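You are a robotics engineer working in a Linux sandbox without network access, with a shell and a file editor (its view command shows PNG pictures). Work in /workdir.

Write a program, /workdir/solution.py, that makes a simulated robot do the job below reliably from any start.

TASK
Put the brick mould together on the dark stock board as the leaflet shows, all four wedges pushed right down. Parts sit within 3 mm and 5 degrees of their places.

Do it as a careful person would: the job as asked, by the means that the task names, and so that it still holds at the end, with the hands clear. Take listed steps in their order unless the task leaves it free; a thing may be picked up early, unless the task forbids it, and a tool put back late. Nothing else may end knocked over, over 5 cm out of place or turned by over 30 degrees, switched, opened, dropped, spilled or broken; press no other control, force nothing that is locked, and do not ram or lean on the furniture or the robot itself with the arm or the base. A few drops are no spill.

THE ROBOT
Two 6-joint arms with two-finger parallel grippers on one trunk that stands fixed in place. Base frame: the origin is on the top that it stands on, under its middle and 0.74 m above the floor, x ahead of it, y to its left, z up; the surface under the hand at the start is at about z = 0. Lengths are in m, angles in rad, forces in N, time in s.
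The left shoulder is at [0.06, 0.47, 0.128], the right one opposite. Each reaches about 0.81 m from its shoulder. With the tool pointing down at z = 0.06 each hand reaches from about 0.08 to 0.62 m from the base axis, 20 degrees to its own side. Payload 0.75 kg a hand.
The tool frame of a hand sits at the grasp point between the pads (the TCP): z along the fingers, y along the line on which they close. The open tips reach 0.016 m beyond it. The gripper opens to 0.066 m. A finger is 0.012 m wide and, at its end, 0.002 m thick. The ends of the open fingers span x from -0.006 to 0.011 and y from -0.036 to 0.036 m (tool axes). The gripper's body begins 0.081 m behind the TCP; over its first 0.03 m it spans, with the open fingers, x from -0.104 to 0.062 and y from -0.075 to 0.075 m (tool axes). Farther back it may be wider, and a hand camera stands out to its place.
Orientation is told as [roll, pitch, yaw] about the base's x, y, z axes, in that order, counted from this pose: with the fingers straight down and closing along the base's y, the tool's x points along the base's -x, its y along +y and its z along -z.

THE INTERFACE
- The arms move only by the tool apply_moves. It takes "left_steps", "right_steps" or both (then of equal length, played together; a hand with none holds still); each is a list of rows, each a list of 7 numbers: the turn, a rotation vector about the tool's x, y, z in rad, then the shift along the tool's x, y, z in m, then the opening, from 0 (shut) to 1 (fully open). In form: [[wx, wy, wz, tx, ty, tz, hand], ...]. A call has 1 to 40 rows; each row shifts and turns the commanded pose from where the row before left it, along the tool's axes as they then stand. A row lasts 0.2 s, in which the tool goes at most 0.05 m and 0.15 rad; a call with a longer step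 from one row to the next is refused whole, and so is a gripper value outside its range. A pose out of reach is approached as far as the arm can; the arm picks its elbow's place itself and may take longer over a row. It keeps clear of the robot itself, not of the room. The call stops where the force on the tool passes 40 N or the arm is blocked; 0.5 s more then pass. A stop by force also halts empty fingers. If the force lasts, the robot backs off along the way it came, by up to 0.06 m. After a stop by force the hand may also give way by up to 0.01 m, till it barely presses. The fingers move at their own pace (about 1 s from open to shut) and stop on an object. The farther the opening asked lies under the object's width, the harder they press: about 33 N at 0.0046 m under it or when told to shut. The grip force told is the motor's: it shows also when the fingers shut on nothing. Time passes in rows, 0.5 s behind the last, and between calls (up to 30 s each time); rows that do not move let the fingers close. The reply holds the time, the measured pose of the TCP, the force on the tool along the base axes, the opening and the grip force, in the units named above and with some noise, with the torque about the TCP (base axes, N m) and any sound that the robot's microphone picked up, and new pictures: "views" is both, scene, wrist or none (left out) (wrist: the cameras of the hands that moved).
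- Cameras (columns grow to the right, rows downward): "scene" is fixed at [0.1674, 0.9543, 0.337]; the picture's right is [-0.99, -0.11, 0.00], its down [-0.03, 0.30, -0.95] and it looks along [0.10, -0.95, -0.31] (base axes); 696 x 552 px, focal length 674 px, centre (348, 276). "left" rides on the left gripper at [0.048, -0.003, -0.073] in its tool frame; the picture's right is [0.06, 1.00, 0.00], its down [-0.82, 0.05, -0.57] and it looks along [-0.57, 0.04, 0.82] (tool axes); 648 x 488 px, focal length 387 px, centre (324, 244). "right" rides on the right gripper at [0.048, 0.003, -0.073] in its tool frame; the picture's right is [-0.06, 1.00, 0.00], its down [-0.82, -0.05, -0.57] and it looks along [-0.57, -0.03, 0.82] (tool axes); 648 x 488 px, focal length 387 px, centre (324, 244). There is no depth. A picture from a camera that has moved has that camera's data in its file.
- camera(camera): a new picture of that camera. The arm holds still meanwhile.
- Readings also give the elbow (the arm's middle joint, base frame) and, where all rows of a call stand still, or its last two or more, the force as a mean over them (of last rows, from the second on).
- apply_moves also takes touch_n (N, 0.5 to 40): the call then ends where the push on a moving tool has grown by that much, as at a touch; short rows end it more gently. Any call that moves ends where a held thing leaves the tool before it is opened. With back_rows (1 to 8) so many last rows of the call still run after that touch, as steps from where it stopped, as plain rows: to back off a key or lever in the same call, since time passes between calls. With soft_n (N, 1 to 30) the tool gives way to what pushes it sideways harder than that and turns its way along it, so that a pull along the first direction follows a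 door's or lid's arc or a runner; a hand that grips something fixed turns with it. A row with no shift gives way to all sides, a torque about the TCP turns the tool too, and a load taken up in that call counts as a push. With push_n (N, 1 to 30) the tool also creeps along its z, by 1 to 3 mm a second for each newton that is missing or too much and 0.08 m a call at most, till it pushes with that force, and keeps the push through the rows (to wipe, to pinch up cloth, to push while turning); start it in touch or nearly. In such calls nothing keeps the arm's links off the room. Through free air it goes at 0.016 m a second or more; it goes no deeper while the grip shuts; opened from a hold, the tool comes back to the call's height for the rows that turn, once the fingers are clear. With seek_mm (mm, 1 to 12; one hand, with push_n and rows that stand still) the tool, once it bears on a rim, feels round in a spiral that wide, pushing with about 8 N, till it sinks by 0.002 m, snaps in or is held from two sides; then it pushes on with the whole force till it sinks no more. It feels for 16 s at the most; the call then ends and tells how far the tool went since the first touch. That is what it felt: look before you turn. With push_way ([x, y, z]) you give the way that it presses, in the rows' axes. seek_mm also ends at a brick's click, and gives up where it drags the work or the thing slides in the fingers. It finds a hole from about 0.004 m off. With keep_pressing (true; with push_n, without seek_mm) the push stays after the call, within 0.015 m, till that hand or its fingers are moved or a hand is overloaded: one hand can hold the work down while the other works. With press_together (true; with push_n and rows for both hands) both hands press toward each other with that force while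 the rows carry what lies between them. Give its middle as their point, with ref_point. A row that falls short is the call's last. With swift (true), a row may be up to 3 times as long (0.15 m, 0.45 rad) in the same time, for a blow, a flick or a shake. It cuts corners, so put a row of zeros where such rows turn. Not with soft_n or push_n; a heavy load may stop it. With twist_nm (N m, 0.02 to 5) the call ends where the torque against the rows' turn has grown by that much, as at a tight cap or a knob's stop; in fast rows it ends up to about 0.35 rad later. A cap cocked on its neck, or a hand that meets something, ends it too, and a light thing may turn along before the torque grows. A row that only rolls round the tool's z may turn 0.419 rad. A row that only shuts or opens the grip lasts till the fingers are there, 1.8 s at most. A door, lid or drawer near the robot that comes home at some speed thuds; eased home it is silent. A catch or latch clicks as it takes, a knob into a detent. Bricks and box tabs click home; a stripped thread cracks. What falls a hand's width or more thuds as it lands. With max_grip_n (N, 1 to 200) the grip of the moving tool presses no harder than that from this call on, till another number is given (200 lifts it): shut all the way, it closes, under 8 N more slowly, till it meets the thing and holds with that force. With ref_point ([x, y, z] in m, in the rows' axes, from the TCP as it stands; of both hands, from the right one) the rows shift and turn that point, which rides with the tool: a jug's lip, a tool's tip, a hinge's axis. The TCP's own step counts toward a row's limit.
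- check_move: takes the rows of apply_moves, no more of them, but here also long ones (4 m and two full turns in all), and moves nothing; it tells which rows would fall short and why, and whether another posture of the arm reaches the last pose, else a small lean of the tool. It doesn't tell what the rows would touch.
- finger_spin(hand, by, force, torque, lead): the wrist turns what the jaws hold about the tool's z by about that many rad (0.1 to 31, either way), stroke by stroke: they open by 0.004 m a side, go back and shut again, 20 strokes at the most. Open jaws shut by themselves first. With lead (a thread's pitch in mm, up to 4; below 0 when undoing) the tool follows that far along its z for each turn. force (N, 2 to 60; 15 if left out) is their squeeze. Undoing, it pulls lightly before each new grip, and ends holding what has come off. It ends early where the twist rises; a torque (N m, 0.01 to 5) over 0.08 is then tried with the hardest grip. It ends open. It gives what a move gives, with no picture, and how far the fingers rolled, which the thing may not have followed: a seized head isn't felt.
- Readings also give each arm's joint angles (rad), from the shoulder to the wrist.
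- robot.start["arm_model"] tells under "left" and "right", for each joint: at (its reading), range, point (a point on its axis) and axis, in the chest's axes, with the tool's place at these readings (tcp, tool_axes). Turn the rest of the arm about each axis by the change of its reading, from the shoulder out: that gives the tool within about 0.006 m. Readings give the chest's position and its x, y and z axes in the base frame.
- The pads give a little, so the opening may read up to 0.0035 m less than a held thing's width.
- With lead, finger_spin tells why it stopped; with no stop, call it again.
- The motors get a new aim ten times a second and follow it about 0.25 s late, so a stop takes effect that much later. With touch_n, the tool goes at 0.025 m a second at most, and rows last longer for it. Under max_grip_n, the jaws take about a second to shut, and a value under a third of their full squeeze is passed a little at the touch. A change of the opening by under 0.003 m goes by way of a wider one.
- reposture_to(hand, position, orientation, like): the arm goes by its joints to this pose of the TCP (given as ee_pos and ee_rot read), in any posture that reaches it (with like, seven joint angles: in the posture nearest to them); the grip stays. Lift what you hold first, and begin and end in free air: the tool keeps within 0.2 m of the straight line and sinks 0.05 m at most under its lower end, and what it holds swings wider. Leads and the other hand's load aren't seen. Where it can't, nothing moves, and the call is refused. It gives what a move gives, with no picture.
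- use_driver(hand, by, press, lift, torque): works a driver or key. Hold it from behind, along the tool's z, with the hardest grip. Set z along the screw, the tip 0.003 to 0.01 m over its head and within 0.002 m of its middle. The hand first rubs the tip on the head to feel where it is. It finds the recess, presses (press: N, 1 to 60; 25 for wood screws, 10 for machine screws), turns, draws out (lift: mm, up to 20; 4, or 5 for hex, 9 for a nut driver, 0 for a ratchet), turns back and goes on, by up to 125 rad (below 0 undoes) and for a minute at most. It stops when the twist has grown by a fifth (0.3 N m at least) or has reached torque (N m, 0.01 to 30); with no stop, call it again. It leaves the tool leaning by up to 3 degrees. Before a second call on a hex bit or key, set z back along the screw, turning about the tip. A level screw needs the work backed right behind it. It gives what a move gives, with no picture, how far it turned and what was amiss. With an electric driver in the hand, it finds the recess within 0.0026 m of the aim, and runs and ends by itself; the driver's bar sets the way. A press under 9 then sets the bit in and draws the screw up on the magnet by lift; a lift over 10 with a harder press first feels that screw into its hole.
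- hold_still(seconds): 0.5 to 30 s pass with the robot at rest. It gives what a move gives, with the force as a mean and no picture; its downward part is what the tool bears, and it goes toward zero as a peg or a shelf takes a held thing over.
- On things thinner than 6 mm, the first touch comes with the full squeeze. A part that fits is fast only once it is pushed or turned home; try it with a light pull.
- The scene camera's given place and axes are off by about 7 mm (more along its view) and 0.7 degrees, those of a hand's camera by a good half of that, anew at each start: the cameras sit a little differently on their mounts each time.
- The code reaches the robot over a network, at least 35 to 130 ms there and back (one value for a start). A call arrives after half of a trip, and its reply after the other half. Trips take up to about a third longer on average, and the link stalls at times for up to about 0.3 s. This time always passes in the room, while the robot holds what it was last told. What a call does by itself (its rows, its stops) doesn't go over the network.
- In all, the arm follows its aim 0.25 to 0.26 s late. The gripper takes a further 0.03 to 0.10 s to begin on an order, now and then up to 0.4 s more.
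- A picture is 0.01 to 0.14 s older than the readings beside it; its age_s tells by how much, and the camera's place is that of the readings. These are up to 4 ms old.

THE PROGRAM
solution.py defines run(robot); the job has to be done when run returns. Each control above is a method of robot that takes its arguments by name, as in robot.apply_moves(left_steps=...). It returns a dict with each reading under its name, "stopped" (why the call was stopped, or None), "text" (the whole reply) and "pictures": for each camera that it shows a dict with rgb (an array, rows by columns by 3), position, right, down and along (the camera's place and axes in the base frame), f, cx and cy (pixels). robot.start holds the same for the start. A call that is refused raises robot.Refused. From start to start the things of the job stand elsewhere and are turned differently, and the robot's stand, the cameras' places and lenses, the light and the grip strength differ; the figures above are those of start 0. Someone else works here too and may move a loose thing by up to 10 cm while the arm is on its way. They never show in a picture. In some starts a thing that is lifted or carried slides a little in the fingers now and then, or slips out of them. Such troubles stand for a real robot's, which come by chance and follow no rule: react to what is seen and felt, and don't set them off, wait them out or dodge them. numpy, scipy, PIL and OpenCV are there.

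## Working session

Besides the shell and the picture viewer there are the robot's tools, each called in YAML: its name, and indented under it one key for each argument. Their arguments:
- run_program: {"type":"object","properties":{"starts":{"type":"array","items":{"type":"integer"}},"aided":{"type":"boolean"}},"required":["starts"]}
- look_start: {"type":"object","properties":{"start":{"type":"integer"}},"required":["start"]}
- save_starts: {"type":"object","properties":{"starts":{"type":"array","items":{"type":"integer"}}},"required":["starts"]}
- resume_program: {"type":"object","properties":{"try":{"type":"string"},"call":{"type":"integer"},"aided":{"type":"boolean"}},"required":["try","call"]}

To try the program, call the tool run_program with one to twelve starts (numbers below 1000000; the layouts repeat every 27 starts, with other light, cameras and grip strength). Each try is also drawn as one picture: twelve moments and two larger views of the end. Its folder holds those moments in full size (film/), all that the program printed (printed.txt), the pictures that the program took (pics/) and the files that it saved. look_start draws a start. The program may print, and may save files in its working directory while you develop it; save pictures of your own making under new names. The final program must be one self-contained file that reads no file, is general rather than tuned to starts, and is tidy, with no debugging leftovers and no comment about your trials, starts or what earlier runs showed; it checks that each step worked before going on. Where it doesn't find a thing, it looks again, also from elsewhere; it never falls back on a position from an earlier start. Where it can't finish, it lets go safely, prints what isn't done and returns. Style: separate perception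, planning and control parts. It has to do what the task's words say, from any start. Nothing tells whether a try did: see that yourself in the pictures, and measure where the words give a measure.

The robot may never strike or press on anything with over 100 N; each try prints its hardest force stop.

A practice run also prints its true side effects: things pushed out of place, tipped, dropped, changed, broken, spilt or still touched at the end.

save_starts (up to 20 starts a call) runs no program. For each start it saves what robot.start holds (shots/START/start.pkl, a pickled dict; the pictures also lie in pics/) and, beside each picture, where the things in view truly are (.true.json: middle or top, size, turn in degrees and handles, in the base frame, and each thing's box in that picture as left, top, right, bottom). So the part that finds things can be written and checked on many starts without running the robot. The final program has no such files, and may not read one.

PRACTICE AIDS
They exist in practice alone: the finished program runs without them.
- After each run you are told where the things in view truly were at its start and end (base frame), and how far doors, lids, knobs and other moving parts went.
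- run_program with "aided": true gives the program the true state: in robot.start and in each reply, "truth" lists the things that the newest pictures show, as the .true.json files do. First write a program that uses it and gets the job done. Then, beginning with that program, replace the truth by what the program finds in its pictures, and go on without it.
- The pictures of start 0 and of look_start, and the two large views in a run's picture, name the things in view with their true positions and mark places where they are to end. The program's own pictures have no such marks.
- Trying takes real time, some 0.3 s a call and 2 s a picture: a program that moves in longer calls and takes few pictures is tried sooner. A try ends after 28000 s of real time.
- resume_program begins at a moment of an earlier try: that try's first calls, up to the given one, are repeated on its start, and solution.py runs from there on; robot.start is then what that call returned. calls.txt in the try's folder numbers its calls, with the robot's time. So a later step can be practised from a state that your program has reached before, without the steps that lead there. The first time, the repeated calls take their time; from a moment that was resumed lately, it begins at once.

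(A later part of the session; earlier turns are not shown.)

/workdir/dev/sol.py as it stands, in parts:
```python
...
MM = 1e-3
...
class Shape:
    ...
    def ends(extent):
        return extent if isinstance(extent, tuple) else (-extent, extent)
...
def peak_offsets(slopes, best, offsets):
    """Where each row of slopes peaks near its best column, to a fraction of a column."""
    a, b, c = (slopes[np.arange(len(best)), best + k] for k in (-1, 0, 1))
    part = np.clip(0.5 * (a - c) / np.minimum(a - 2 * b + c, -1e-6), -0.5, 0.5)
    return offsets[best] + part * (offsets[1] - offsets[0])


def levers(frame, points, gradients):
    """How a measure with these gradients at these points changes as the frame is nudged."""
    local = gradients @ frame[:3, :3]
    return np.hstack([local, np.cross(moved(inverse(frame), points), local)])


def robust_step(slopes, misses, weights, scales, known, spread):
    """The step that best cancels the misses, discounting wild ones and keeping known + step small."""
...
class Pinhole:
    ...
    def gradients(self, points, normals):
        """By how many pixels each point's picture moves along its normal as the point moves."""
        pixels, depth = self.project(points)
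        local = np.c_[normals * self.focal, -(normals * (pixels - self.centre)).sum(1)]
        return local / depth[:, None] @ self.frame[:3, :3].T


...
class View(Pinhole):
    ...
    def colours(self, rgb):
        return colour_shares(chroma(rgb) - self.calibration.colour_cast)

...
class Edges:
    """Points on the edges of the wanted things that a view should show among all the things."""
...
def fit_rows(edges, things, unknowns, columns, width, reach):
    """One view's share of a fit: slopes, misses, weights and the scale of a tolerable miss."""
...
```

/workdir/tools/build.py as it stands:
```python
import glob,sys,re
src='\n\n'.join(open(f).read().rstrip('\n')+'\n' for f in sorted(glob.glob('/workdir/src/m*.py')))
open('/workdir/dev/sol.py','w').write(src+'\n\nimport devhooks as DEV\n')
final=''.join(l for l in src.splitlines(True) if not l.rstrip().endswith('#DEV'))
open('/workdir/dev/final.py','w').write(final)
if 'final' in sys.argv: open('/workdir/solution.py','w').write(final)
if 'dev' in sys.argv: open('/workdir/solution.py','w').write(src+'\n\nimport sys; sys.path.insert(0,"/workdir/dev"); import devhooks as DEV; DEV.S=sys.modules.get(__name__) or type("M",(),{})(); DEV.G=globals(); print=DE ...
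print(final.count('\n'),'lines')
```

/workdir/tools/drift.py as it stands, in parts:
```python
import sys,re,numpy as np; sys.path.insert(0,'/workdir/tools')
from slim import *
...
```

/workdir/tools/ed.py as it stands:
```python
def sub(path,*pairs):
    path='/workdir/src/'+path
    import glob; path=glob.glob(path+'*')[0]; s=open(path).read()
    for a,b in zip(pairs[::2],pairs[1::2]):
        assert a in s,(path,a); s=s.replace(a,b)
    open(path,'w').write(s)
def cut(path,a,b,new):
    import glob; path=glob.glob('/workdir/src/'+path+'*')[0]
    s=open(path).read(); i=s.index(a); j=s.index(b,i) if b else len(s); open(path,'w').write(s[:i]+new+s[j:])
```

```bash
cd /workdir && cat src/m3e_scene.py && cat src/m3b_view.py
```

```text
STOCK = {"side": 2, "end": 2, "holder": 2, "yoke": 2, "frog": 1, "wedge": 4}
BOLTED = spreads((30, 30, 0.1), 0.01)
UNTOUCHED = spreads((1.5, 1.5, 0.1), (0.05, 0.05, 1))
GUIDED = spreads((0.7, 0.7, 0.2), (0.5, 0.5, 0.4))
GRIPPED = spreads((3, 0.4, 3), (1.5, 4, 1))
SLID = spreads((10, 0.5, 10), (2, 15, 1.5))
LET_GO = spreads(2.5, 2.5)
MOVED_ARM = spreads(1.5, 0.35)


class Scene:
    """What stands on the table. Placed maps (kind, number of the place) to the part that is there."""

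    def __init__(self, shoulders):
        self.fixtures = [Thing("pole", np.eye(4))] + [Thing("foot", pose((x, y, 0))) for x, y, _ in shoulders]
        self.board, self.leaflets, self.loose, self.placed, self.lost = None, [], [], {}, []

    @property
    def things(self):
        return self.fixtures + [self.board] * bool(self.board) + self.leaflets + self.movables

    @property
    def movables(self):
        return self.loose + list(self.placed.values())

    @property
    def left_to_do(self):
        return [kind for kind in PARTS for _ in self.free_places(kind)]

    def loose_ones(self, kind):
        return [thing for thing in self.loose if thing.kind == kind]

    def without(self, *things):
        return [thing for thing in self.things if thing not in things]

    def foreseen(self, kind):
        """The scene as it will be when the turn of this kind of part has come."""
        earlier, later = list(itertools.takewhile(lambda other: other != kind, PARTS)), copy.copy(self)
        later.loose = [thing for thing in self.loose if thing.kind not in earlier]
        later.placed = self.placed | {place: Thing(other, self.design(place))
                                      for other in earlier for place in self.free_places(other)}
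        return later

    def missing(self, kind):
        return STOCK[kind] - sum(thing.kind == kind for thing in self.movables)

    def free_places(self, kind):
        return [(kind, number) for number in range(PARTS[kind].count) if (kind, number) not in self.placed]

    def design(self, place):
        return self.board.pose @ design_places(place[0])[place[1]]

    def seat(self, place):
        """Where a part has to go, given where the parts that take it have come to lie."""
        kind, number = place
        design = self.design(place)
        if kind == "wedge" and ("yoke", number // 2) in self.placed:
            yoke = self.placed["yoke", number // 2].pose
            hole = min(moved(yoke, np.array([(79.55, 0, 34), (-79.55, 0, 34)]) * MM),
                       key=lambda point: np.linalg.norm(point - design[:3, 3]))
            return flat_pose(*hole[:2], design[2, 3], wrapped(yaw_of(yoke), np.pi))
        if kind in ("end", "yoke") and not self.free_places("side"):
            along = moved(inverse(self.board.pose), design[:3, 3])[1]
            far, near = (moved(self.placed["side", k].pose, np.array([sign * along, 0, 0.08]))
                         for k, sign in enumerate((1, -1)))
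            return flat_pose(*(far + near)[:2] / 2, design[2, 3], np.arctan2(*(far - near)[1::-1]))
        return design

    def expect(self, thing, place, seat):
        """Guesses how a part sits once let go. A yoke has play lengthwise, and a wedge takes it along."""
        kind, number = place
        drift = (thing.pose - seat)[:3, 3] * (kind in ("yoke", "wedge"), 0, 0)
        thing.pose = shifted(seat, drift)
        if kind == "wedge":
            yoke = self.placed["yoke", number // 2]
            yoke.pose = shifted(yoke.pose, drift)

    def accept(self, thing):
        """Counts a loose part as placed if it sits right in a free place. Tells whether it does."""
        for place in self.free_places(thing.kind) if thing.kind in PARTS else ():
            seat = nearest_seat(thing.kind, self.seat(place), thing.pose)
            step = np.abs(difference(seat, thing.pose))
            if sideways_miss(thing, seat) < 4 * MM and step[2] < 3.5 * MM and step[3:].max() < 0.07:
                thing.pose = flat_pose(*thing.pose[:2, 3], seat[2, 3], yaw_of(thing.pose))
                self.loose.remove(thing)
                self.placed[place] = thing
                return True
        return False

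    def forget(self, things):
        self.lost += [thing for thing in things if thing.kind in PARTS]
        self.loose = [thing for thing in self.loose if thing not in things]
        self.placed = {place: thing for place, thing in self.placed.items() if thing not in things}

    def room(self, points):
        """How far the points keep from the walls that may stand beside and behind the table."""
        x, y = (points[:, :2] - self.board.pose[:2, 3]).T
        return min(0.43 - x.max(), 0.74 - np.abs(y).max())


def find_board(views, scene):
    """Finds the board and calibrates the arms on it. Tells whether both cameras bear it out."""
    evidence = Evidence(views, (0.1, -0.45), (0.6, 0.45, 0.04), 2 * CELL)
    calibrations = list(dict.fromkeys(view.calibration for view in views))
    for _, frame in evidence.weigh([]).candidates(templates("board")[0], 3):
        board = Thing("board", frame)
        for calibration in calibrations:
            calibration.values[:] = 0
        for view in views:
            view.slop[:] = 0
            view.place()
        groups = [best_views([view for view in views if view.calibration is calibration], board, 4)
                  for calibration in calibrations]
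        if all(groups):
            fit(sum(groups, []), [board], [Unknown(board, BOLTED)], (40, 30, 20, 14, 8, 5, 3),
                slop=STEADY_ARM, calibrate=True)
            for view in views:
                view.place()
            print("board", board.pose[:2, 3].round(4), [round(support(group, [board], board)[0], 2) for group in groups])  #DEV
            if all(support(group, [board], board)[0] > 0.5 for group in groups):
                scene.board = board
                return True
    return False


def find_leaflet(views, scene):
    evidence = Evidence(views, (0.42, -0.55), (0.86, 0.55, 0.27), 2 * CELL)
    found = find(views, evidence, scene.fixtures + [scene.board], "leaflet", 1, 0.08)
    scene.leaflets = found or scene.leaflets


def find_missing(views, scene, low, high, least):
    """Looks for whatever is missing between two corners of the table."""
    if any(map(scene.missing, STOCK)):
        evidence = Evidence(views, low, (*high, 0.085))
        for kind in filter(scene.missing, STOCK):
            scene.loose += find(views, evidence, scene.things, kind, scene.missing(kind), least)


def find_dropped(views, scene, chance):
    """Looks for each lost part about where it would have come down, however it may lie there."""
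    for lost in reversed(scene.lost):
        if scene.missing(lost.kind):
            below = raised(lost.pose, -room_below(scene, lost))
            seats = [nearest_seat(lost.kind, scene.seat(place), below)
                     for place in scene.free_places(lost.kind)]
            starts = [below] + [seat for seat in seats if np.linalg.norm((seat - below)[:2, 3]) < 0.05]
            starts += [nudged(below, chance.normal(size=6) * spreads(15, 12)) for _ in range(16)]
            share, thing = settle(views, scene.things, lost.kind, starts, (24, 16, 10, 6, 4, 3))
            print(f"   dropped? {lost.kind} {share:.2f} {thing.centre.round(3)}")  #DEV
            if share > 0.55 and not overlaps(thing, scene.things):
                scene.loose.append(thing)
    scene.lost = [lost for lost in scene.lost if scene.missing(lost.kind)][-4:]


def borne_out(views, scene, thing, least):
    """Whether a thing is where it is thought to be. A placed part gets the benefit of the doubt."""
    share, visible = support(best_views(views, thing, 6), scene.things, thing)
    return share > least or thing not in scene.loose and (share > 0.15 or visible < 50)


def take_stock(views, scene, chance):
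    """Brings the scene and the arms' calibration in line with views of the whole table."""
    find_leaflet(views, scene)
    for least, reaches in ((0.25, (8, 5, 3)), (0.5, (3, 2))):
        scene.forget([thing for thing in scene.movables if not borne_out(views, scene, thing, least)])
        find_missing(views, scene, (-0.02, -0.72), (0.72, 0.72), least)
        unknowns = ([Unknown(thing, leeway(thing, scene.things)) for thing in scene.loose]
                    + [Unknown(thing, GUIDED) for thing in scene.placed.values()])
        fit(views, scene.things, unknowns + [Unknown(scene.board, BOLTED)] * (not scene.placed), reaches,
            [scene.board] * bool(scene.placed), STEADY_ARM, calibrate=True)
    find_dropped(views, scene, chance)
    for side in scene.loose_ones("side"):
        side.pose = settle(views, scene.without(side), "side", look_alikes("side", side.pose))[1].pose
    for thing in list(scene.loose):
        scene.accept(thing)


def register(views, scene, slop, reaches, focus, spread, carried=False):
    """Fits the cameras to all that they show, and the thing in focus with more leeway.

    A carried thing is in the hand of the first view. Returns the share of its edges that is borne out.
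    """
    others = [thing for thing in scene.movables if thing is not focus and best_views(views, thing, 1)]
    unknowns = [Unknown(thing, UNTOUCHED if thing in scene.loose else GUIDED) for thing in others]
    fit(views, scene.things, unknowns + [Unknown(focus, spread, views[0] if carried else None)], reaches,
        [scene.board], slop)
    for view in views:
        view.calibration.slop = view.slop
    return support(views, scene.things, focus)[0]


def find_in_hand(shots, scene, thing, slop, reaches):
    """Fits the held thing, more widely if it has slid. Returns the views if they bear it out."""
    expected, best = thing.pose, (0.4, [], thing.pose)
    for spread, searches in ((GRIPPED, reaches), (SLID, (60, 40, 25, 15, 8, 4, 3))):
        views, thing.pose = [View(shot) for shot in shots], expected
        share = register(views, scene, slop, searches, thing, spread, carried=True)
        best = max(best, (share, views, thing.pose), key=lambda option: option[0])
        if share > 0.7:
            break
    _, views, thing.pose = best
    for view in views:
        view.calibration.slop = view.slop
    return views


def in_plain_view(view, things, thing):
    pixels, depth = view.project(thing.outline + 0.2 * (thing.centre - thing.outline))
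    met = view.cast(things, pixels)[1][:, 0] == things.index(thing)
    return (met & view.shows(pixels) & (depth > 0.02) & (depth < 0.35)).mean() > 0.5


def strays(view, scene):
    """The loose things that ought to be in plain view but are not."""
    return [thing for thing in scene.loose if in_plain_view(view, scene.things, thing)
            and support([view], scene.things, thing)[0] < 0.2]
# The logarithms of red over green and of blue over green, for the colours TABLE to YELLOW.
CHROMA = np.float32([(-0.23, -0.22), (0.16, -0.45), (-0.07, -0.06),
                     (0.75, -0.3), (-0.48, 0.35), (0.1, -1.35)])
CHROMA_SPREAD = np.float32([(0.07, 0.07), (0.11, 0.17), (0.06, 0.07),
                            (0.2, 0.2), (0.18, 0.17), (0.14, 0.33)])


def chroma(rgb):
    logs = np.log(np.asarray(rgb, np.float32) + 6)
    return logs[..., ::2] - logs[..., 1:2]


def colour_shares(chromas):
    """How likely each pixel is to show each of the colours TABLE to YELLOW."""
    misses = [((chromas[..., 0] - mean[0]) / spread[0]) ** 2 + ((chromas[..., 1] - mean[1]) / spread[1]) ** 2
              for mean, spread in zip(CHROMA, CHROMA_SPREAD)]
    odds = np.exp(0.5 * (np.min(misses, axis=0) - misses))
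    return odds / odds.sum(0)


def colour_cast(pictures):
    """A camera's tint, told from the green of the table, which fills most of these pictures."""
    chromas = np.vstack([chroma(cv2.blur(picture["rgb"], (5, 5))[::6, ::6]).reshape(-1, 2)
                         for picture in pictures])
    green = CHROMA[TABLE]
    for radius in (0.2, 0.12, 0.08, 0.08):
        green = chromas[np.linalg.norm(chromas - green, axis=1) < radius].mean(0)
    return green - CHROMA[TABLE]


def across(image, pixels, normals, offsets):
    """The image along a short line across each edge, smoothed along the edge."""
    grid = (pixels[:, None] + offsets[:, None] * normals[:, None]).astype(np.float32)
    along = (normals[:, None, ::-1] * (1, -1)).astype(np.float32)
    return sum(cv2.remap(image, grid + step * along, None, cv2.INTER_LINEAR,
                         borderMode=cv2.BORDER_REPLICATE) for step in (-1.5, -0.5, 0.5, 1.5)) / 4


def peak_offsets(slopes, best, offsets):
    """Where each row of slopes peaks near its best column, to a fraction of a column."""
    a, b, c = (slopes[np.arange(len(best)), best + k] for k in (-1, 0, 1))
    part = np.clip(0.5 * (a - c) / np.minimum(a - 2 * b + c, -1e-6), -0.5, 0.5)
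    return offsets[best] + part * (offsets[1] - offsets[0])


def levers(frame, points, gradients):
    """How a measure with these gradients at these points changes as the frame is nudged."""
    local = gradients @ frame[:3, :3]
    return np.hstack([local, np.cross(moved(inverse(frame), points), local)])


def robust_step(slopes, misses, weights, scales, known, spread):
    """The step that best cancels the misses, discounting wild ones and keeping known + step small."""
    step, prior = np.zeros(len(known)), spread ** -2.0
    for _ in range(5):
        weighted = slopes.T * (weights / (1 + ((misses - slopes @ step) / scales) ** 2) ** 2)
        step = np.linalg.solve(weighted @ slopes + np.diag(prior), weighted @ misses - prior * known)
    return step


class Pinhole:
    """A picture's camera, standing in the given frame."""

    def __init__(self, picture, frame):
        self.frame, self.focal = frame, picture["f"]
        self.centre = np.array([picture["cx"], picture["cy"]]) - 0.5

    def project(self, points):
        local = (points - self.frame[:3, 3]) @ self.frame[:3, :3]
        return local[:, :2] / np.maximum(local[:, 2:], 1e-3) * self.focal + self.centre, local[:, 2]

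    def rays(self, pixels):
        return np.c_[(pixels - self.centre) / self.focal, np.ones(len(pixels))] @ self.frame[:3, :3].T

    def normals(self, points, ways):
        """Each edge's normal in the picture, and how little it is foreshortened."""
        pixels, depth = self.project(points)
        along = self.project(points + ways * MM)[0] - pixels
        length = np.linalg.norm(along, axis=1) + 1e-9
        return along[:, ::-1] * (-1, 1) / length[:, None], length * depth / (self.focal * MM)

    def gradients(self, points, normals):
        """By how many pixels each point's picture moves along its normal as the point moves."""
        pixels, depth = self.project(points)
        local = np.c_[normals * self.focal, -(normals * (pixels - self.centre)).sum(1)]
        return local / depth[:, None] @ self.frame[:3, :3].T


def find_mount(pictures, gap, nominal):
    """The camera's true pose on its gripper, from the fingers' outline in the pictures' mean."""
    grey = np.mean([picture["rgb"].mean(2) for picture in pictures], axis=0).astype(np.float32)
    points, ways = [], []
    for first, last, shares in FINGER_OUTLINE:
        for sign, (a, b) in zip((1, -1), on_fingers([first, last], gap)):
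            points += [a + share * (b - a) for share in shares]
            ways += [sign * (b - a) / np.linalg.norm(b - a)] * len(shares)
    points, ways, step = np.array(points), np.array(ways), np.zeros(6)
    for reach in (40, 30, 20, 12, 8, 4, 3, 2):
        camera = Pinhole(pictures[0], nudged(nominal, step))
        pixels, normals = camera.project(points)[0], camera.normals(points, ways)[0]
        offsets = np.arange(-reach - 3, reach + 3.1, 0.5)
        lines = across(grey, pixels, normals, offsets)
        rise = np.roll(lines, -2, 1) - np.roll(lines, 2, 1)
        best = 5 + (rise * (np.roll(lines, 4, 1) < 85))[:, 5:-5].argmax(1)
        seen = (rise[np.arange(len(best)), best] > 12) & (pixels > 4).all(1) & (
            pixels < np.array(grey.shape[::-1]) - 5).all(1)
        scale = max(0.7, reach / 3)
        step += robust_step(-levers(camera.frame, points, camera.gradients(points, normals)),
                            peak_offsets(rise, best, offsets), seen / scale ** 2, scale, step,
                            np.array([3 * MM, 3 * MM, 5 * MM, 0.004, 0.004, 0.004]))
    return nudged(nominal, step)


Shot = collections.namedtuple("Shot", "calibration picture q gap other_arm")


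class View(Pinhole):
    """A hand camera's picture, placed by the posture in which it was taken."""

    def __init__(self, shot):
        super().__init__(shot.picture, shot.calibration.mount)
        self.calibration, self.q, self.slop = shot.calibration, shot.q, shot.calibration.slop.copy()
        self.nominal_focal = self.focal
        self.rgb = shot.picture["rgb"]
        self.hidden = np.zeros(self.rgb.shape[:2], np.uint8)
        self.hidden[[0, 1, -2, -1]] = self.hidden[:, [0, 1, -2, -1]] = 1
        self.hidden[int(0.91 * len(self.hidden)):] = 1
        self.hide(finger_hulls(shot.gap) + on_fingers(FINGER_CARRIAGE, shot.gap), 9)
        self.place()
        self.hide(shot.other_arm, 3)

    def place(self):
        values = self.calibration.values
        self.tool = nudged(self.calibration.model(self.q, values), self.slop)
        self.frame = self.tool @ self.calibration.mount
        self.focal = self.nominal_focal * (1 + values[-1])

    def outline(self, points):
        """The convex outline of the points in the picture; empty if they are behind the camera."""
        pixels, depth = self.project(points)
        pixels = np.clip(pixels[depth > 0.002], -2e4, 2e4).astype(np.int32)
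        return cv2.convexHull(pixels) if len(pixels) >= 3 else ()

    def hide(self, hulls, rim):
        for outline in filter(len, map(self.outline, hulls)):
            cv2.fillConvexPoly(self.hidden, outline, 1)
            cv2.polylines(self.hidden, [outline], True, 1, rim)

    def shows(self, pixels):
        height, width = self.hidden.shape
        return self.hidden[np.clip(pixels[..., 1] + 0.5, 0, height - 1).astype(int),
                           np.clip(pixels[..., 0] + 0.5, 0, width - 1).astype(int)] == 0

    def colours(self, rgb):
        return colour_shares(chroma(rgb) - self.calibration.colour_cast)

    def colour_maps(self):
        """Each colour's share in each pixel, at half size."""
        return self.colours(cv2.resize(np.float32(self.rgb), None, fx=0.5, fy=0.5, interpolation=cv2.INTER_AREA))

    def cast(self, things, pixels):
        """What each pixel should show: depth, (thing, solid, face), colour and surface normal."""
        rays, eye = self.rays(pixels), self.frame[:3, 3]
        depth = eye[2] / np.maximum(-rays[:, 2], 1e-3) + MM
        owners, colours = np.full((len(rays), 3), -1), np.full(len(rays), TABLE)
        normals = np.tile(UP, (len(rays), 1))
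        for index, thing in enumerate(things):
            axes = thing.pose[:3, :3]
            far, solid, face = thing.shape.cast((eye - thing.pose[:3, 3]) @ axes, rays @ axes)
            met = np.nonzero(far < depth)[0]
            depth[met], colours[met] = far[met], thing.shape.colours[solid[met]]
            owners[met] = np.c_[np.full(len(met), index), solid[met], face[met]]
            normals[met] = thing.shape.planes[solid[met], face[met], :3] @ axes.T
        return depth, owners, colours, normals


class Edges:
    """Points on the edges of the wanted things that a view should show among all the things."""

    def __init__(self, view, things, wanted):
        points, ways, steps, owners = (np.concatenate(part) for part in zip(
            *[self._facing(view, thing, things.index(thing)) for thing in wanted]))
        pixels, depth = view.project(points)
        normals, length = view.normals(points, ways)
        flanks = np.vstack([pixels - 1.3 * normals, pixels + 1.3 * normals])
        far, met, colours, facing = (part.reshape(2, len(points), *part.shape[1:])
                                     for part in view.cast(things, flanks))
        own = (met[..., :2] == owners[:, :2]).all(2) & (met[..., 2:] == owners[:, 2:]).any(2)
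        spots = view.frame[:3, 3] + view.rays(flanks).reshape(2, -1, 3) * far[..., None]
        joined = np.abs(((spots - points) * facing).sum(2)) < 0.1 * MM
        seamless = joined.all(0) & ((facing[0] * facing[1]).sum(1) > 0.9) & (colours[0] == colours[1])
        keep = (own.any(0) & (joined | (far > depth - 0.1 * MM)).all(0) & ~seamless
                & (colours != VAGUE).all(0) & (length > 0.25))
        self.view, self.points, self.pixels = view, points[keep], pixels[keep]
        self.normals, self.depth, self.colours = normals[keep], depth[keep], colours[:, keep]
        self.thing = owners[keep, 0]
        self.lengths = np.clip((length * steps * view.focal / depth)[keep] / 4, 0.3, 3)

    @staticmethod
    def _facing(view, thing, index):
        shape = thing.shape
        points = moved(thing.pose, shape.edge_points)
        pixels, depth = view.project(points)
        eye = moved(inverse(thing.pose), view.frame[:3, 3])
        faces = shape.planes[shape.edge_owners[:, :1], shape.edge_owners[:, 1:]]
        keep = (depth > 0.02) & view.shows(pixels) & (faces @ np.r_[eye, 1] > 0).any(1)
        return (points[keep], shape.edge_ways[keep] @ thing.pose[:3, :3].T, shape.edge_steps[keep],
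                np.c_[np.full(keep.sum(), index), shape.edge_owners[keep]])

    def search(self, reach):
        """How far along its normal each edge lies in the picture, and how sure that is."""
        if not len(self.points):
            return np.zeros((2, 0))
        fine = 2 if reach <= 4 else 1
        flank = int(2.5 * fine)
        offsets = np.arange(-reach * fine - flank, reach * fine + flank + 1) / fine
        lines = across(np.float32(self.view.rgb), self.pixels, self.normals, offsets)
        change = np.roll(lines, -fine, 1) - np.roll(lines, fine, 1)
        tint = change - change.mean(2, keepdims=True)
        slopes = np.sqrt((change ** 2 + 6 * tint ** 2).sum(2))
        contrasts = np.minimum(slopes / np.sqrt(lines.mean(2) + 20), 4)
        shown = self.view.shows(self.pixels[:, None] + offsets[:, None] * self.normals[:, None])
        rows, shares = np.arange(len(lines)), self.view.colours(lines) + 0.03
        shares[GREY] += 0.5 * shares[TABLE]  # steel mirrors the green room
        before, after = (shares[colour, rows] * shown for colour in self.colours)
        middle = slice(flank, -flank)
        peaks = ((slopes >= np.roll(slopes, 1, 1)) & (slopes > np.roll(slopes, -1, 1)))[:, middle]
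        scores = (peaks * contrasts[:, middle] * before[:, :-2 * flank] * after[:, 2 * flank:]
                  * np.exp(-0.5 * (offsets[middle] / reach) ** 2))
        sure = np.clip((scores.max(1) - 0.5) / 1.5, 0, 1)
        return peak_offsets(slopes, scores.argmax(1) + flank, offsets), sure

    def trust(self, reach):
        """The wider the search, the sooner are creases, and then wooden outlines, mistaken."""
        crease = self.colours[0] == self.colours[1]
        common = self.colours.max(0) <= WOOD
        return (self.lengths * np.where(crease, 0.5 if reach <= 4 else 0.1, 1)
                * np.where(common & (reach > 12), 0.1, 1))
```

```bash
cd /workdir && cat src/m3c_fit.py && sed -n 1,153p src/m1a_solids.py && sed -n 1,110p src/m6_job.py
```

```text
class Thing:
    """A shape in a pose."""

    def __init__(self, kind, frame, shape=None):
        self.kind, self.shape, self.pose = kind, shape or SHAPES[kind], frame

    @property
    def centre(self):
        return moved(self.pose, (self.shape.low + self.shape.high) / 2)

    @property
    def corners(self):
        return moved(self.pose, self.shape.corners)

    @property
    def outline(self):
        return moved(self.pose, self.shape.outline)

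    def distance(self, points, far=0.06):
        return self.shape.distance(moved(inverse(self.pose), points), far)


def spreads(shift, turn):
    """Six spreads from millimetres and degrees, each one number or three."""
    return np.r_[np.broadcast_to(shift, 3) * MM, np.radians(np.broadcast_to(turn, 3))]


STANDING = spreads((15, 15, 0.1), (0.05, 0.05, 15))
TUMBLED = spreads((15, 15, 5), (6, 6, 15))
STEADY_ARM = spreads(0.8, 0.15)


class Unknown:
    """A thing whose pose may differ from the present one by these spreads about a pivot.

    The pivot is the thing's middle with the base's axes or, if the thing is carried by the hand
    whose view is given, the point between the pads with the tool's axes.
    """

    def __init__(self, thing, spread, carrier=None):
        self.thing, self.spread, self.carrier, self.step = thing, spread, carrier, np.zeros(6)
        self.anchor = pose(PAD if carrier else thing.centre)
        self.offset = inverse(self.pivot) @ thing.pose

    @property
    def pivot(self):
        return nudged(self.carrier.tool @ self.anchor if self.carrier else self.anchor, self.step)

    def place(self):
        self.thing.pose = self.pivot @ self.offset


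def fit(views, things, unknowns, reaches, landmarks=(), slop=None, calibrate=False):
    """Moves the unknown things, and the cameras by their slop, till the edges match the pictures.

    The search for each edge narrows through the reaches, in pixels. Landmarks stay where they are.
    """
    calibrations = list(dict.fromkeys(view.calibration for view in views)) if calibrate else []
    blocks = ([(unknown, unknown.step, 0, unknown.spread) for unknown in unknowns]
              + [(view, view.slop, view.slop.copy(), slop) for view in views if slop is not None]
              + [(calibration, calibration.values, 0, calibration.SPREAD) for calibration in calibrations])
    ends = np.cumsum([len(values) for _, values, _, _ in blocks])
    columns = {owner: slice(end - len(values), end) for (owner, values, _, _), end in zip(blocks, ends)}
    wanted = [unknown.thing for unknown in unknowns] + list(landmarks)
    for reach in reaches:
        rows = [fit_rows(Edges(view, things, wanted), things, unknowns, columns, ends[-1], reach)
                for view in views]
        step = robust_step(*(np.concatenate(part) for part in zip(*rows)),
                           np.concatenate([values - mean for _, values, mean, _ in blocks]),
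                           np.concatenate([spread for _, _, _, spread in blocks]))
        for owner, values, _, _ in blocks:
            values += step[columns[owner]]
        for moving in (*views, *unknowns):
            moving.place()


def fit_rows(edges, things, unknowns, columns, width, reach):
    """One view's share of a fit: slopes, misses, weights and the scale of a tolerable miss."""
    view = edges.view
    misses, sure = edges.search(reach)
    gradients = view.gradients(edges.points, edges.normals)
    slopes = np.zeros((len(misses), width))
    by_tool = -levers(view.tool, edges.points, gradients)
    if view in columns:
        slopes[:, columns[view]] = by_tool
    if view.calibration in columns:
        by_value = by_tool @ view.calibration.slopes(view.q)
        by_value[:, -1] = ((edges.pixels - view.centre) * edges.normals).sum(1)
        slopes[:, columns[view.calibration]] = by_value
    for unknown in unknowns:
        own = edges.thing == things.index(unknown.thing)
        slopes[own, columns[unknown]] = levers(unknown.pivot, edges.points[own], gradients[own])
        if unknown.carrier in columns:
            slopes[own, columns[unknown.carrier]] += levers(
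                unknown.carrier.tool, edges.points[own], gradients[own])
    scales = np.maximum(np.hypot(0.7, 0.25 * MM * view.focal / edges.depth), reach / 2.5)
    found = sure > 0
    weights = sure * edges.trust(reach) / scales ** 2
    return slopes[found], misses[found], weights[found], scales[found]


def support(views, things, thing):
    """The share of a thing's edges that the pictures bear out, and how many should be visible."""
    borne = total = 0.0
    for view in views:
        edges = Edges(view, things, [thing])
        misses, sure = edges.search(3)
        near = np.abs(misses) < np.hypot(1.2, 0.5 * MM * view.focal / edges.depth)
        borne += (np.minimum(2 * sure, 1) * near) @ edges.trust(9)
        total += edges.trust(9).sum()
    return borne / (total + 3), total
TABLE, WOOD, GREY, RED, BLUE, YELLOW, VAGUE = range(7)


class Shape:
    """A body of convex solids, each given as (corners in millimetres, colour).

    A VAGUE solid hides and obstructs like any other, but its edges are not looked for.
    """

    def __init__(self, solids):
        self.colours = np.array([colour for _, colour in solids])
        self.corners = np.vstack([corners for corners, _ in solids]) * MM
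        self.low, self.high = self.corners.min(0), self.corners.max(0)
        hulls = [self._hull(corners * MM) for corners, _ in solids]
        self.planes = np.tile([0.0, 0.0, 0.0, -1.0], (len(hulls), max(len(p) for p, _ in hulls), 1))
        samples = []
        for solid, (planes, edges) in enumerate(hulls):
            self.planes[solid, :len(planes)] = planes
            for first, last, faces in edges:
                length = np.linalg.norm(last - first)
                if length > 2.5 * MM:
                    count = max(1, round(min(length / (2 * MM), 10 + length / (4 * MM))))
                    samples += [np.r_[first + (last - first) * (k + 0.5) / count,
                                      (last - first) / length, length / count, solid, faces]
                                for k in range(count)]
        samples = np.array(samples)
        self.edge_points, self.edge_ways = samples[:, :3], samples[:, 3:6]
        self.edge_steps, self.edge_owners = samples[:, 6], samples[:, 7:].astype(int)
        self.outline = spread_out(np.vstack([self.corners, self.edge_points]), 12 * MM)

    @staticmethod
    def _hull(corners):
        planes = []
        for plane in ConvexHull(corners).equations:
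            if not any(np.abs(plane - known).max() < 1e-6 for known in planes):
                planes.append(plane)
        planes = np.array(planes)
        on = np.abs(corners @ planes[:, :3].T + planes[:, 3]) < 1e-7
        edges = []
        for a, b in itertools.combinations(range(len(planes)), 2):
            shared = corners[on[:, a] & on[:, b]]
            if len(shared) >= 2:
                along = shared @ np.cross(planes[a, :3], planes[b, :3])
                edges.append((shared[along.argmin()], shared[along.argmax()], (a, b)))
        return planes, edges

    def cast(self, origin, rays):
        """For each ray, how far along it the body is first met, on which solid and which face."""
        depth = np.full(len(rays), np.inf)
        solid, face = np.zeros((2, len(rays)), int)
        with np.errstate(all="ignore"):
            a, b = (self.low - origin) / rays, (self.high - origin) / rays
            near = np.nonzero(np.maximum(np.minimum(a, b).max(1), 0) <= np.maximum(a, b).min(1))[0]
            if len(near):
                slope = np.tensordot(rays[near], self.planes[..., :3], (1, 2))
                reach = -(self.planes[..., :3] @ origin + self.planes[..., 3]) / slope
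                entries = np.where(slope < 0, reach, -np.inf)
                entry = entries.max(2)
                entry[(entry > np.where(slope >= 0, reach, np.inf).min(2)) | (entry <= 0)] = np.inf
                first, rows = entry.argmin(1), np.arange(len(near))
                depth[near], solid[near] = entry[rows, first], first
                face[near] = entries[rows, first].argmax(1)
        return depth, solid, face

    def solid_distances(self, points):
        """A lower bound of each point's distance from each solid; negative inside."""
        return (np.tensordot(points, self.planes[..., :3], (1, 2)) + self.planes[..., 3]).max(2)

    def distance(self, points, far=0.06):
        """The least distance of the points from the body, at most far."""
        near = points[np.maximum(self.low - points, points - self.high).max(1) < far]
        return min(far, self.solid_distances(near).min()) if len(near) else far


def spread_out(points, spacing):
    """A subset of the points, earlier ones first, no two of them closer than the spacing."""
    kept = []
    while len(points):
        kept.append(points[0])
        points = points[np.linalg.norm(points - points[0], axis=1) > spacing]
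    return np.array(kept)


def loft(*levels):
    """The corners of rectangles (z, x, y); x and y are each a range or a half width."""
    def ends(extent):
        return extent if isinstance(extent, tuple) else (-extent, extent)
    return np.array([(a, b, z) for z, x, y in levels for a in ends(x) for b in ends(y)], float)


def box(x, y, z):
    return loft((z[0], x, y), (z[1], x, y))


def prism(sides, centre, *rings):
    angles = np.arange(sides) * 2 * np.pi / sides
    return np.array([(centre[0] + radius * np.cos(a), centre[1] + radius * np.sin(a), z)
                     for z, radius in rings for a in angles])


def mirrored(corners, colour, xs=(1, -1), ys=(1,)):
    return [(corners * [x, y, 1], colour) for x in xs for y in ys]


def board_solids():
    cleat = loft((20, (73.3, 84), (60, 120)), (28, (73.3, 84), (60, 120)),
                 (31, (75.5, 84), (60, 120)))
    stop = loft((20, (51.5, 75.5), (176, 186)), (28, (51.5, 75.5), (176, 186)),
                (31, (51.5, 75.5), (178.1, 186)))
    return [(box(99.4, 189.4, (0, 20)), WOOD),
            (loft((20, 54, 114), (30, 54, 114), (32, 52.8, 112.8)), GREY),
            *mirrored(cleat, WOOD, ys=(1, -1)), *mirrored(stop, WOOD, ys=(1, -1)),
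            *mirrored(prism(6, (90.2, 30), (20, 5.75), (24.5, 5.75)), GREY, ys=(1, -1)),
            *mirrored(prism(6, (0, 50), (32, 4), (42, 2.5)), VAGUE, xs=(1,), ys=(1, -1))]


def side_solids():
    """The grooves are in the face towards +y."""
    solids = [*mirrored(box((146, 175), 9, (0, 77.5)), WOOD),
              *mirrored(box((171.2, 175), 9, (77.5, 82)), WOOD)]
    for z, flare, colour in (((0, 80.5), 0, WOOD), ((80.5, 82), 1.15, GREY)):
        solids += [(box(146, (-9, 3.05), z), colour),
                   (loft((z[0], 114.6, (3.05, 9)), (z[1], 114.6 - flare, (3.05, 9))), colour),
                   *mirrored(loft((z[0], (131.6, 146), (3.05, 9)),
                                  (z[1], (131.6 + flare, 146), (3.05, 9))), colour)]
    return solids


def yoke_solids():
    plate = (30.5, 36.2)
    return [(box(73.5, 11.5, plate), BLUE), (box(40, 11.5, (36.2, 43)), BLUE),
            *mirrored(box((73.5, 85.6), (6.3, 11.5), plate), BLUE, ys=(1, -1)),
            *mirrored(box((85.6, 91.5), 11.5, plate), BLUE),
            *mirrored(box((86, 91.5), 11.5, (0, 30.5)), BLUE)]


SHAPES = {
    "board": Shape(board_solids()),
    "frog": Shape([(loft((0, 80, 26), (11, 80, 26), (20, 70, 16)), RED),
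                   *mirrored(box((40.8, 59.2), 9.2, (19, 20.05)), YELLOW)]),
    "side": Shape(side_solids()),
    "end": Shape([(loft((0, 58, 6.5), (2, 60, 8), (80.65, 60, 8)), WOOD),
                  (box(60, 8, (80.65, 82)), GREY)]),
    "yoke": Shape(yoke_solids()),
    "wedge": Shape([(loft((42.2, 10, 10), (60, 10, 10), (62, 8.2, 8.2)), YELLOW),
                    (loft((0, 2.8, 2.8), (25, 5.6, 5.6), (42.2, 5.85, 5.85)), WOOD)]),
    "holder": Shape([(box(49.5, 22, (0, 48)), WOOD)]),
    "leaflet": Shape([(loft((0, 96, 210), (264, (42, 44), 210)), GREY)]),
    "foot": Shape([(prism(8, (0, 0), (0, 108), (22, 108)), VAGUE),
                   (prism(8, (0, 0), (22, 82), (170, 82)), VAGUE)]),
    "pole": Shape([(prism(8, (0, 0), (0, 62), (70, 62)), VAGUE),
                   (loft((70, 32, 32), (600, (-150, -90), 32)), VAGUE)]),
}
# ======================================================================================
# The job
# ======================================================================================

# Postures of the left arm; the right one mirrors them. Together they see the whole table.
SURVEY = [(-1.02, 0.02, 0.95, 0, 2.02, 0.5), (-0.77, 0.28, 0.8, 0, 1.51, 1.77),
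          (0.1, 0.09, 0.89, 0, 1.93, 2.51), (-0.26, 0.1, 0.84, 0, 2.08, 1.19),
          (0.19, -0.38, 1.62, 0, 2.06, 0.25), (-0.47, -0.48, 1.69, 0, 1.99, -1.02),
          (-0.07, 0.55, 0.42, 0, 2.0, -2.46)]
PARKED = (0, -0.25, 1.5, 0, 1.89, 0)
BRISK, CAREFUL, SLOW, CREEPING = 0.03, 0.02, 0.01, 0.003  # the tool's way in one row
PATIENCE, MOST_STEPS = 16, 30
CLEAR_HEIGHT = 0.125
WIDE_SEARCH, NARROW_SEARCH = (14, 9, 6, 4, 3), (8, 5, 4, 3)


class Job:
    """The steps of the job, each checked by a look, and what to do when one goes wrong."""

    def __init__(self, robot):
        self.rig = Rig(robot)
        self.arms = self.rig.arms
        self.scene = Scene([arm.linkage.shoulder for arm in self.arms])
        self.chance = np.random.default_rng(0)
        self.surveys, self.stale, self.transfer = 0, True, NO_TRANSFER

    def survey(self):
        """Both arms picture the whole table, each time from other places."""
        shots = []
        for arm in self.arms:
            self.park(arm)
            arm.opening = FULL_GAP
        for posture in SURVEY:
            change = self.chance.uniform(-1, 1, 6) * (0.05, 0, 0, 0, 0.08, 0.4) * bool(self.surveys)
            paths = {arm: joint_path(arm, [arm.q, arm.own_side(posture + change)], 0.04) for arm in self.arms}
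            reply = self.rig.follow(paths, look=True)
            shots += [self.rig.shot(arm, reply) for arm in self.arms]
        self.rig.follow({arm: joint_path(arm, [arm.q, arm.own_side(PARKED)], 0.04) for arm in self.arms})
        self.surveys += 1
        if not self.scene.board:
            for arm in self.arms:
                calibration = arm.calibration
                pictures = [shot.picture for shot in shots if shot.calibration is calibration]
                calibration.mount = find_mount(pictures, arm.gap, calibration.mount)
                calibration.colour_cast = colour_cast(pictures)
        views = [View(shot) for shot in shots]
        if not self.scene.board and not find_board(views, self.scene):
            raise Setback("the board is not to be seen")
        take_stock(views, self.scene, self.chance)
        self.stale = False
        DEV.surveyed(self, views)  #DEV

    def travel(self, arm, goal):
        """Takes the arm to a posture by a way that keeps clear of everything."""
        obstacles = self.scene.without(arm.held) + [arm.partner.body]
        corners = plan_route(self.scene, arm, arm.q, goal, max(arm.gap, arm.opening), obstacles, arm.load)
        if corners is None:
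            raise NoWay("no clear way was found")
        arm.watching = False
        self.rig.follow({arm: joint_path(arm, corners, CAREFUL if arm.held else BRISK)})
        if not arm.held:
            arm.calibration.slop = np.zeros(6)

    def park(self, arm):
        if self.scene.board and np.abs(arm.q - arm.own_side(PARKED)).max() > 0.1:
            self.travel(arm, arm.own_side(PARKED))

    def watch(self, arm, seat):
        """Takes an arm to where it sees the other's part from the side, which that hand's camera can't."""
        worker = arm.partner
        tool = seat @ inverse(worker.grip)
        hands = [Thing("hand", frame, worker.body.shape)
                 for frame in (worker.tool, tool, backed(tool, LOOKING_DISTANCE))]
        nearest = min(worker.held.corners[:, 1], key=lambda y: abs(y - arm.linkage.shoulder[1]))
        point = (seat[0, 3], 0.7 * nearest + 0.3 * seat[1, 3], worker.held.centre[2] - 0.03)
        posture = plan_lookout(self.scene, arm, point, self.scene.things + hands)
        print("   lookout", posture)  #DEV
        if posture is not None:
            arm.opening = FULL_GAP
            with contextlib.suppress(NoWay):
                self.travel(arm, posture)
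                arm.watching = True

    def sight(self, arm, thing, slop, reaches):
        """Measures a loose thing from where the arm is, and notices what has been moved."""
        view, before = View(self.rig.look(arm)[0]), thing.pose
        share = register([view], self.scene, slop, reaches, thing, leeway(thing, self.scene.things))
        lost = set(strays(view, self.scene)) | ({thing} if share < 0.5 else set())
        DEV.saw(self, "sight", arm, [view], thing, before)  #DEV
        if lost:
            self.scene.forget(lost)
            self.transfer = NO_TRANSFER
            find_missing([view], self.scene, before[:2, 3] - 0.25, before[:2, 3] + 0.25, 0.6)
            raise Setback("something has been moved")

    def sight_held(self, arm, slop, reaches):
        """Measures how the part sits in the fingers, and where the hand is."""
        shots, thing = self.rig.look(arm), arm.held
        before = thing.pose  #DEV
        views = find_in_hand(shots, self.scene, thing, slop, reaches)
        DEV.saw(self, "held", arm, views or [View(shot) for shot in shots], thing, before)  #DEV
        if not views:
            raise Mishap(f"the {thing.kind} is not to be seen in the hand")
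        arm.grip = inverse(arm.tool) @ thing.pose

    def grasp(self, arm, thing, grip):
        """Closes in on a loose part, measuring it twice on the way, and shuts the fingers on it."""
        def short_by(distance):
            return backed(thing.pose @ inverse(grip), distance)
```

```bash
cd /workdir && export OMP_NUM_THREADS=1 OPENBLAS_NUM_THREADS=1 && grep -n "robust_step" src/*.py && python3 - <<'EOF'
import sys; sys.path.insert(0,'/workdir/tools')
from ed import *
sub('m3b','''def robust_step(slopes, misses, weights, scales, known, spread):
    """The step that best cancels the misses, discounting wild ones and keeping known + step small."""
    step, prior = np.zeros(len(known)), spread ** -2.0
    for _ in range(5):
        weighted = slopes.T * (weights / (1 + ((misses - slopes @ step) / scales) ** 2) ** 2)
        step = np.linalg.solve(weighted @ slopes + np.diag(prior), weighted @ misses - prior * known)
    return step
''','''def robust_step(measures, known, spread):
    """The step that best cancels the misses, discounting wild ones and keeping known + step small.

    The measures come in groups of slopes, misses, weights and the scales of a tolerable miss.
    """
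    step, prior = np.zeros(len(known)), spread ** -2.0
    for _ in range(5):
        stiffness, pull = np.diag(prior), -prior * known
        for slopes, misses, weights, scales in measures:
            weighted = slopes.T * (weights / (1 + ((misses - slopes @ step) / scales) ** 2) ** 2)
            stiffness += weighted @ slopes
            pull += weighted @ misses
        step = np.linalg.solve(stiffness, pull)
    return step
''',
'''        step += robust_step(-levers(camera.frame, points, camera.gradients(points, normals)),
                            peak_offsets(rise, best, offsets), seen / scale ** 2, scale, step,
                            np.array([3 * MM, 3 * MM, 5 * MM, 0.004, 0.004, 0.004]))
''','''        slopes = -levers(camera.frame, points, camera.gradients(points, normals))
        step += robust_step([(slopes, peak_offsets(rise, best, offsets), seen / scale ** 2, scale)], step,
                            np.array([3 * MM, 3 * MM, 5 * MM, 0.004, 0.004, 0.004]))
''',
'''        return self.colours(cv2.resize(np.float32(self.rgb), None, fx=0.5, fy=0.5, interpolation=cv2.INTER_AREA))
''','''        half = cv2.resize(np.float32(self.rgb), None, fx=0.5, fy=0.5, interpolation=cv2.INTER_AREA)
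        return self.colours(half)
''',
'''    grey = np.mean([picture["rgb"].mean(2) for picture in pictures], axis=0).astype(np.float32)
''','''    grey = np.float32(sum(picture["rgb"].mean(2) for picture in pictures) / len(pictures))
''')
sub('m3c','''        rows = [fit_rows(Edges(view, things, wanted), things, unknowns, columns, ends[-1], reach)
                for view in views]
        step = robust_step(*(np.concatenate(part) for part in zip(*rows)),
''','''        step = robust_step([fit_rows(Edges(view, things, wanted), things, unknowns, columns, ends[-1], reach)
                            for view in views],
''')
EOF
grep -n "robust_step" src/*.py; python3 tools/build.py && python3 tools/t_mem2.py 034_start206 2>&1 | tail -50
```

```text
src/m3b_view.py:52:def robust_step(slopes, misses, weights, scales, known, spread):
src/m3b_view.py:108:        step += robust_step(-levers(camera.frame, points, camera.gradients(points, normals)),
src/m3c_fit.py:68:        step = robust_step(*(np.concatenate(part) for part in zip(*rows)),
src/m3b_view.py:52:def robust_step(measures, known, spread):
src/m3b_view.py:116:        step += robust_step([(slopes, peak_offsets(rise, best, offsets), seen / scale ** 2, scale)], step,
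src/m3c_fit.py:66:        step = robust_step([fit_rows(Edges(view, things, wanted), things, unknowns, columns, ends[-1], reach)
2086 lines
import 101 1.001845899
log 111
find_mount peak 112 -> 118 cur 113 -> 116 MB 0.1 s
Evidence.__init__ peak 119 -> 151 cur 119 -> 152 MB 0.2 s
Evidence.weigh peak 151 -> 155 cur 152 -> 155 MB 0.0 s
Shape.cast peak 156 -> 167 cur 156 -> 156 MB 0.0 s
Edges.__init__ peak 156 -> 167 cur 156 -> 156 MB 0.0 s
Shape.cast peak 167 -> 170 cur 151 -> 151 MB 0.2 s
Edges.__init__ peak 167 -> 170 cur 151 -> 151 MB 0.2 s
fit peak 156 -> 174 cur 156 -> 154 MB 3.0 s
board [ 0.386 -0.025] [np.float64(0.87), np.float64(0.75)]
find_board peak 119 -> 174 cur 119 -> 161 MB 3.7 s
   cand leaflet 0.58 [ 0.7  -0.11  0.  ]
Evidence.__init__ peak 174 -> 195 cur 152 -> 196 MB 1.4 s
Evidence.weigh peak 195 -> 235 cur 196 -> 218 MB 0.4 s
   cand side 0.26 [ 0.4   -0.265  0.   ]
   cand end 0.15 [0.455 0.315 0.   ]
   cand end 0.10 [0.46 0.29 0.  ]
Evidence.weigh peak 235 -> 246 cur 234 -> 246 MB 0.3 s
   cand yoke 0.43 [ 0.435 -0.485  0.   ]
   cand wedge 0.42 [ 0.525 -0.36   0.   ]
find_missing peak 174 -> 246 cur 152 -> 193 MB 16.5 s
Shape.cast peak 246 -> 250 cur 244 -> 250 MB 0.0 s
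Edges.__init__ peak 246 -> 250 cur 244 -> 250 MB 0.1 s
fit peak 246 -> 250 cur 196 -> 213 MB 4.5 s
250 213 47.282607849
```

```bash
cd /workdir && python3 tools/build.py final && awk 'length>110' solution.py; grep -n "DEV\|print(" solution.py; python3 -m pyflakes solution.py 2>&1 | head; cp solution.py out/final_037.py; cp -r src out/src_037; ls runs | tail -20; free -m
```

```text
2086 lines
2075:                print("Setback:", setback)
2082:        print("Not done, still to be put in: " + ", ".join(left) if left else "Done: the mould is together.")
python3.13: No module named pyflakes
031_start204
031_start205
032_start0
033_start16
033_start22
033_start3
034_start205
034_start206
035_start207
035_start208
035_start209
035_start210
035_start211
035_start212
035_start213
035_start214
035_start215
035_start216
035_start217
035_start218
               total        used        free      shared  buff/cache   available
Mem:            3984         336        3392          13         494        3648
Swap:              0           0           0
```

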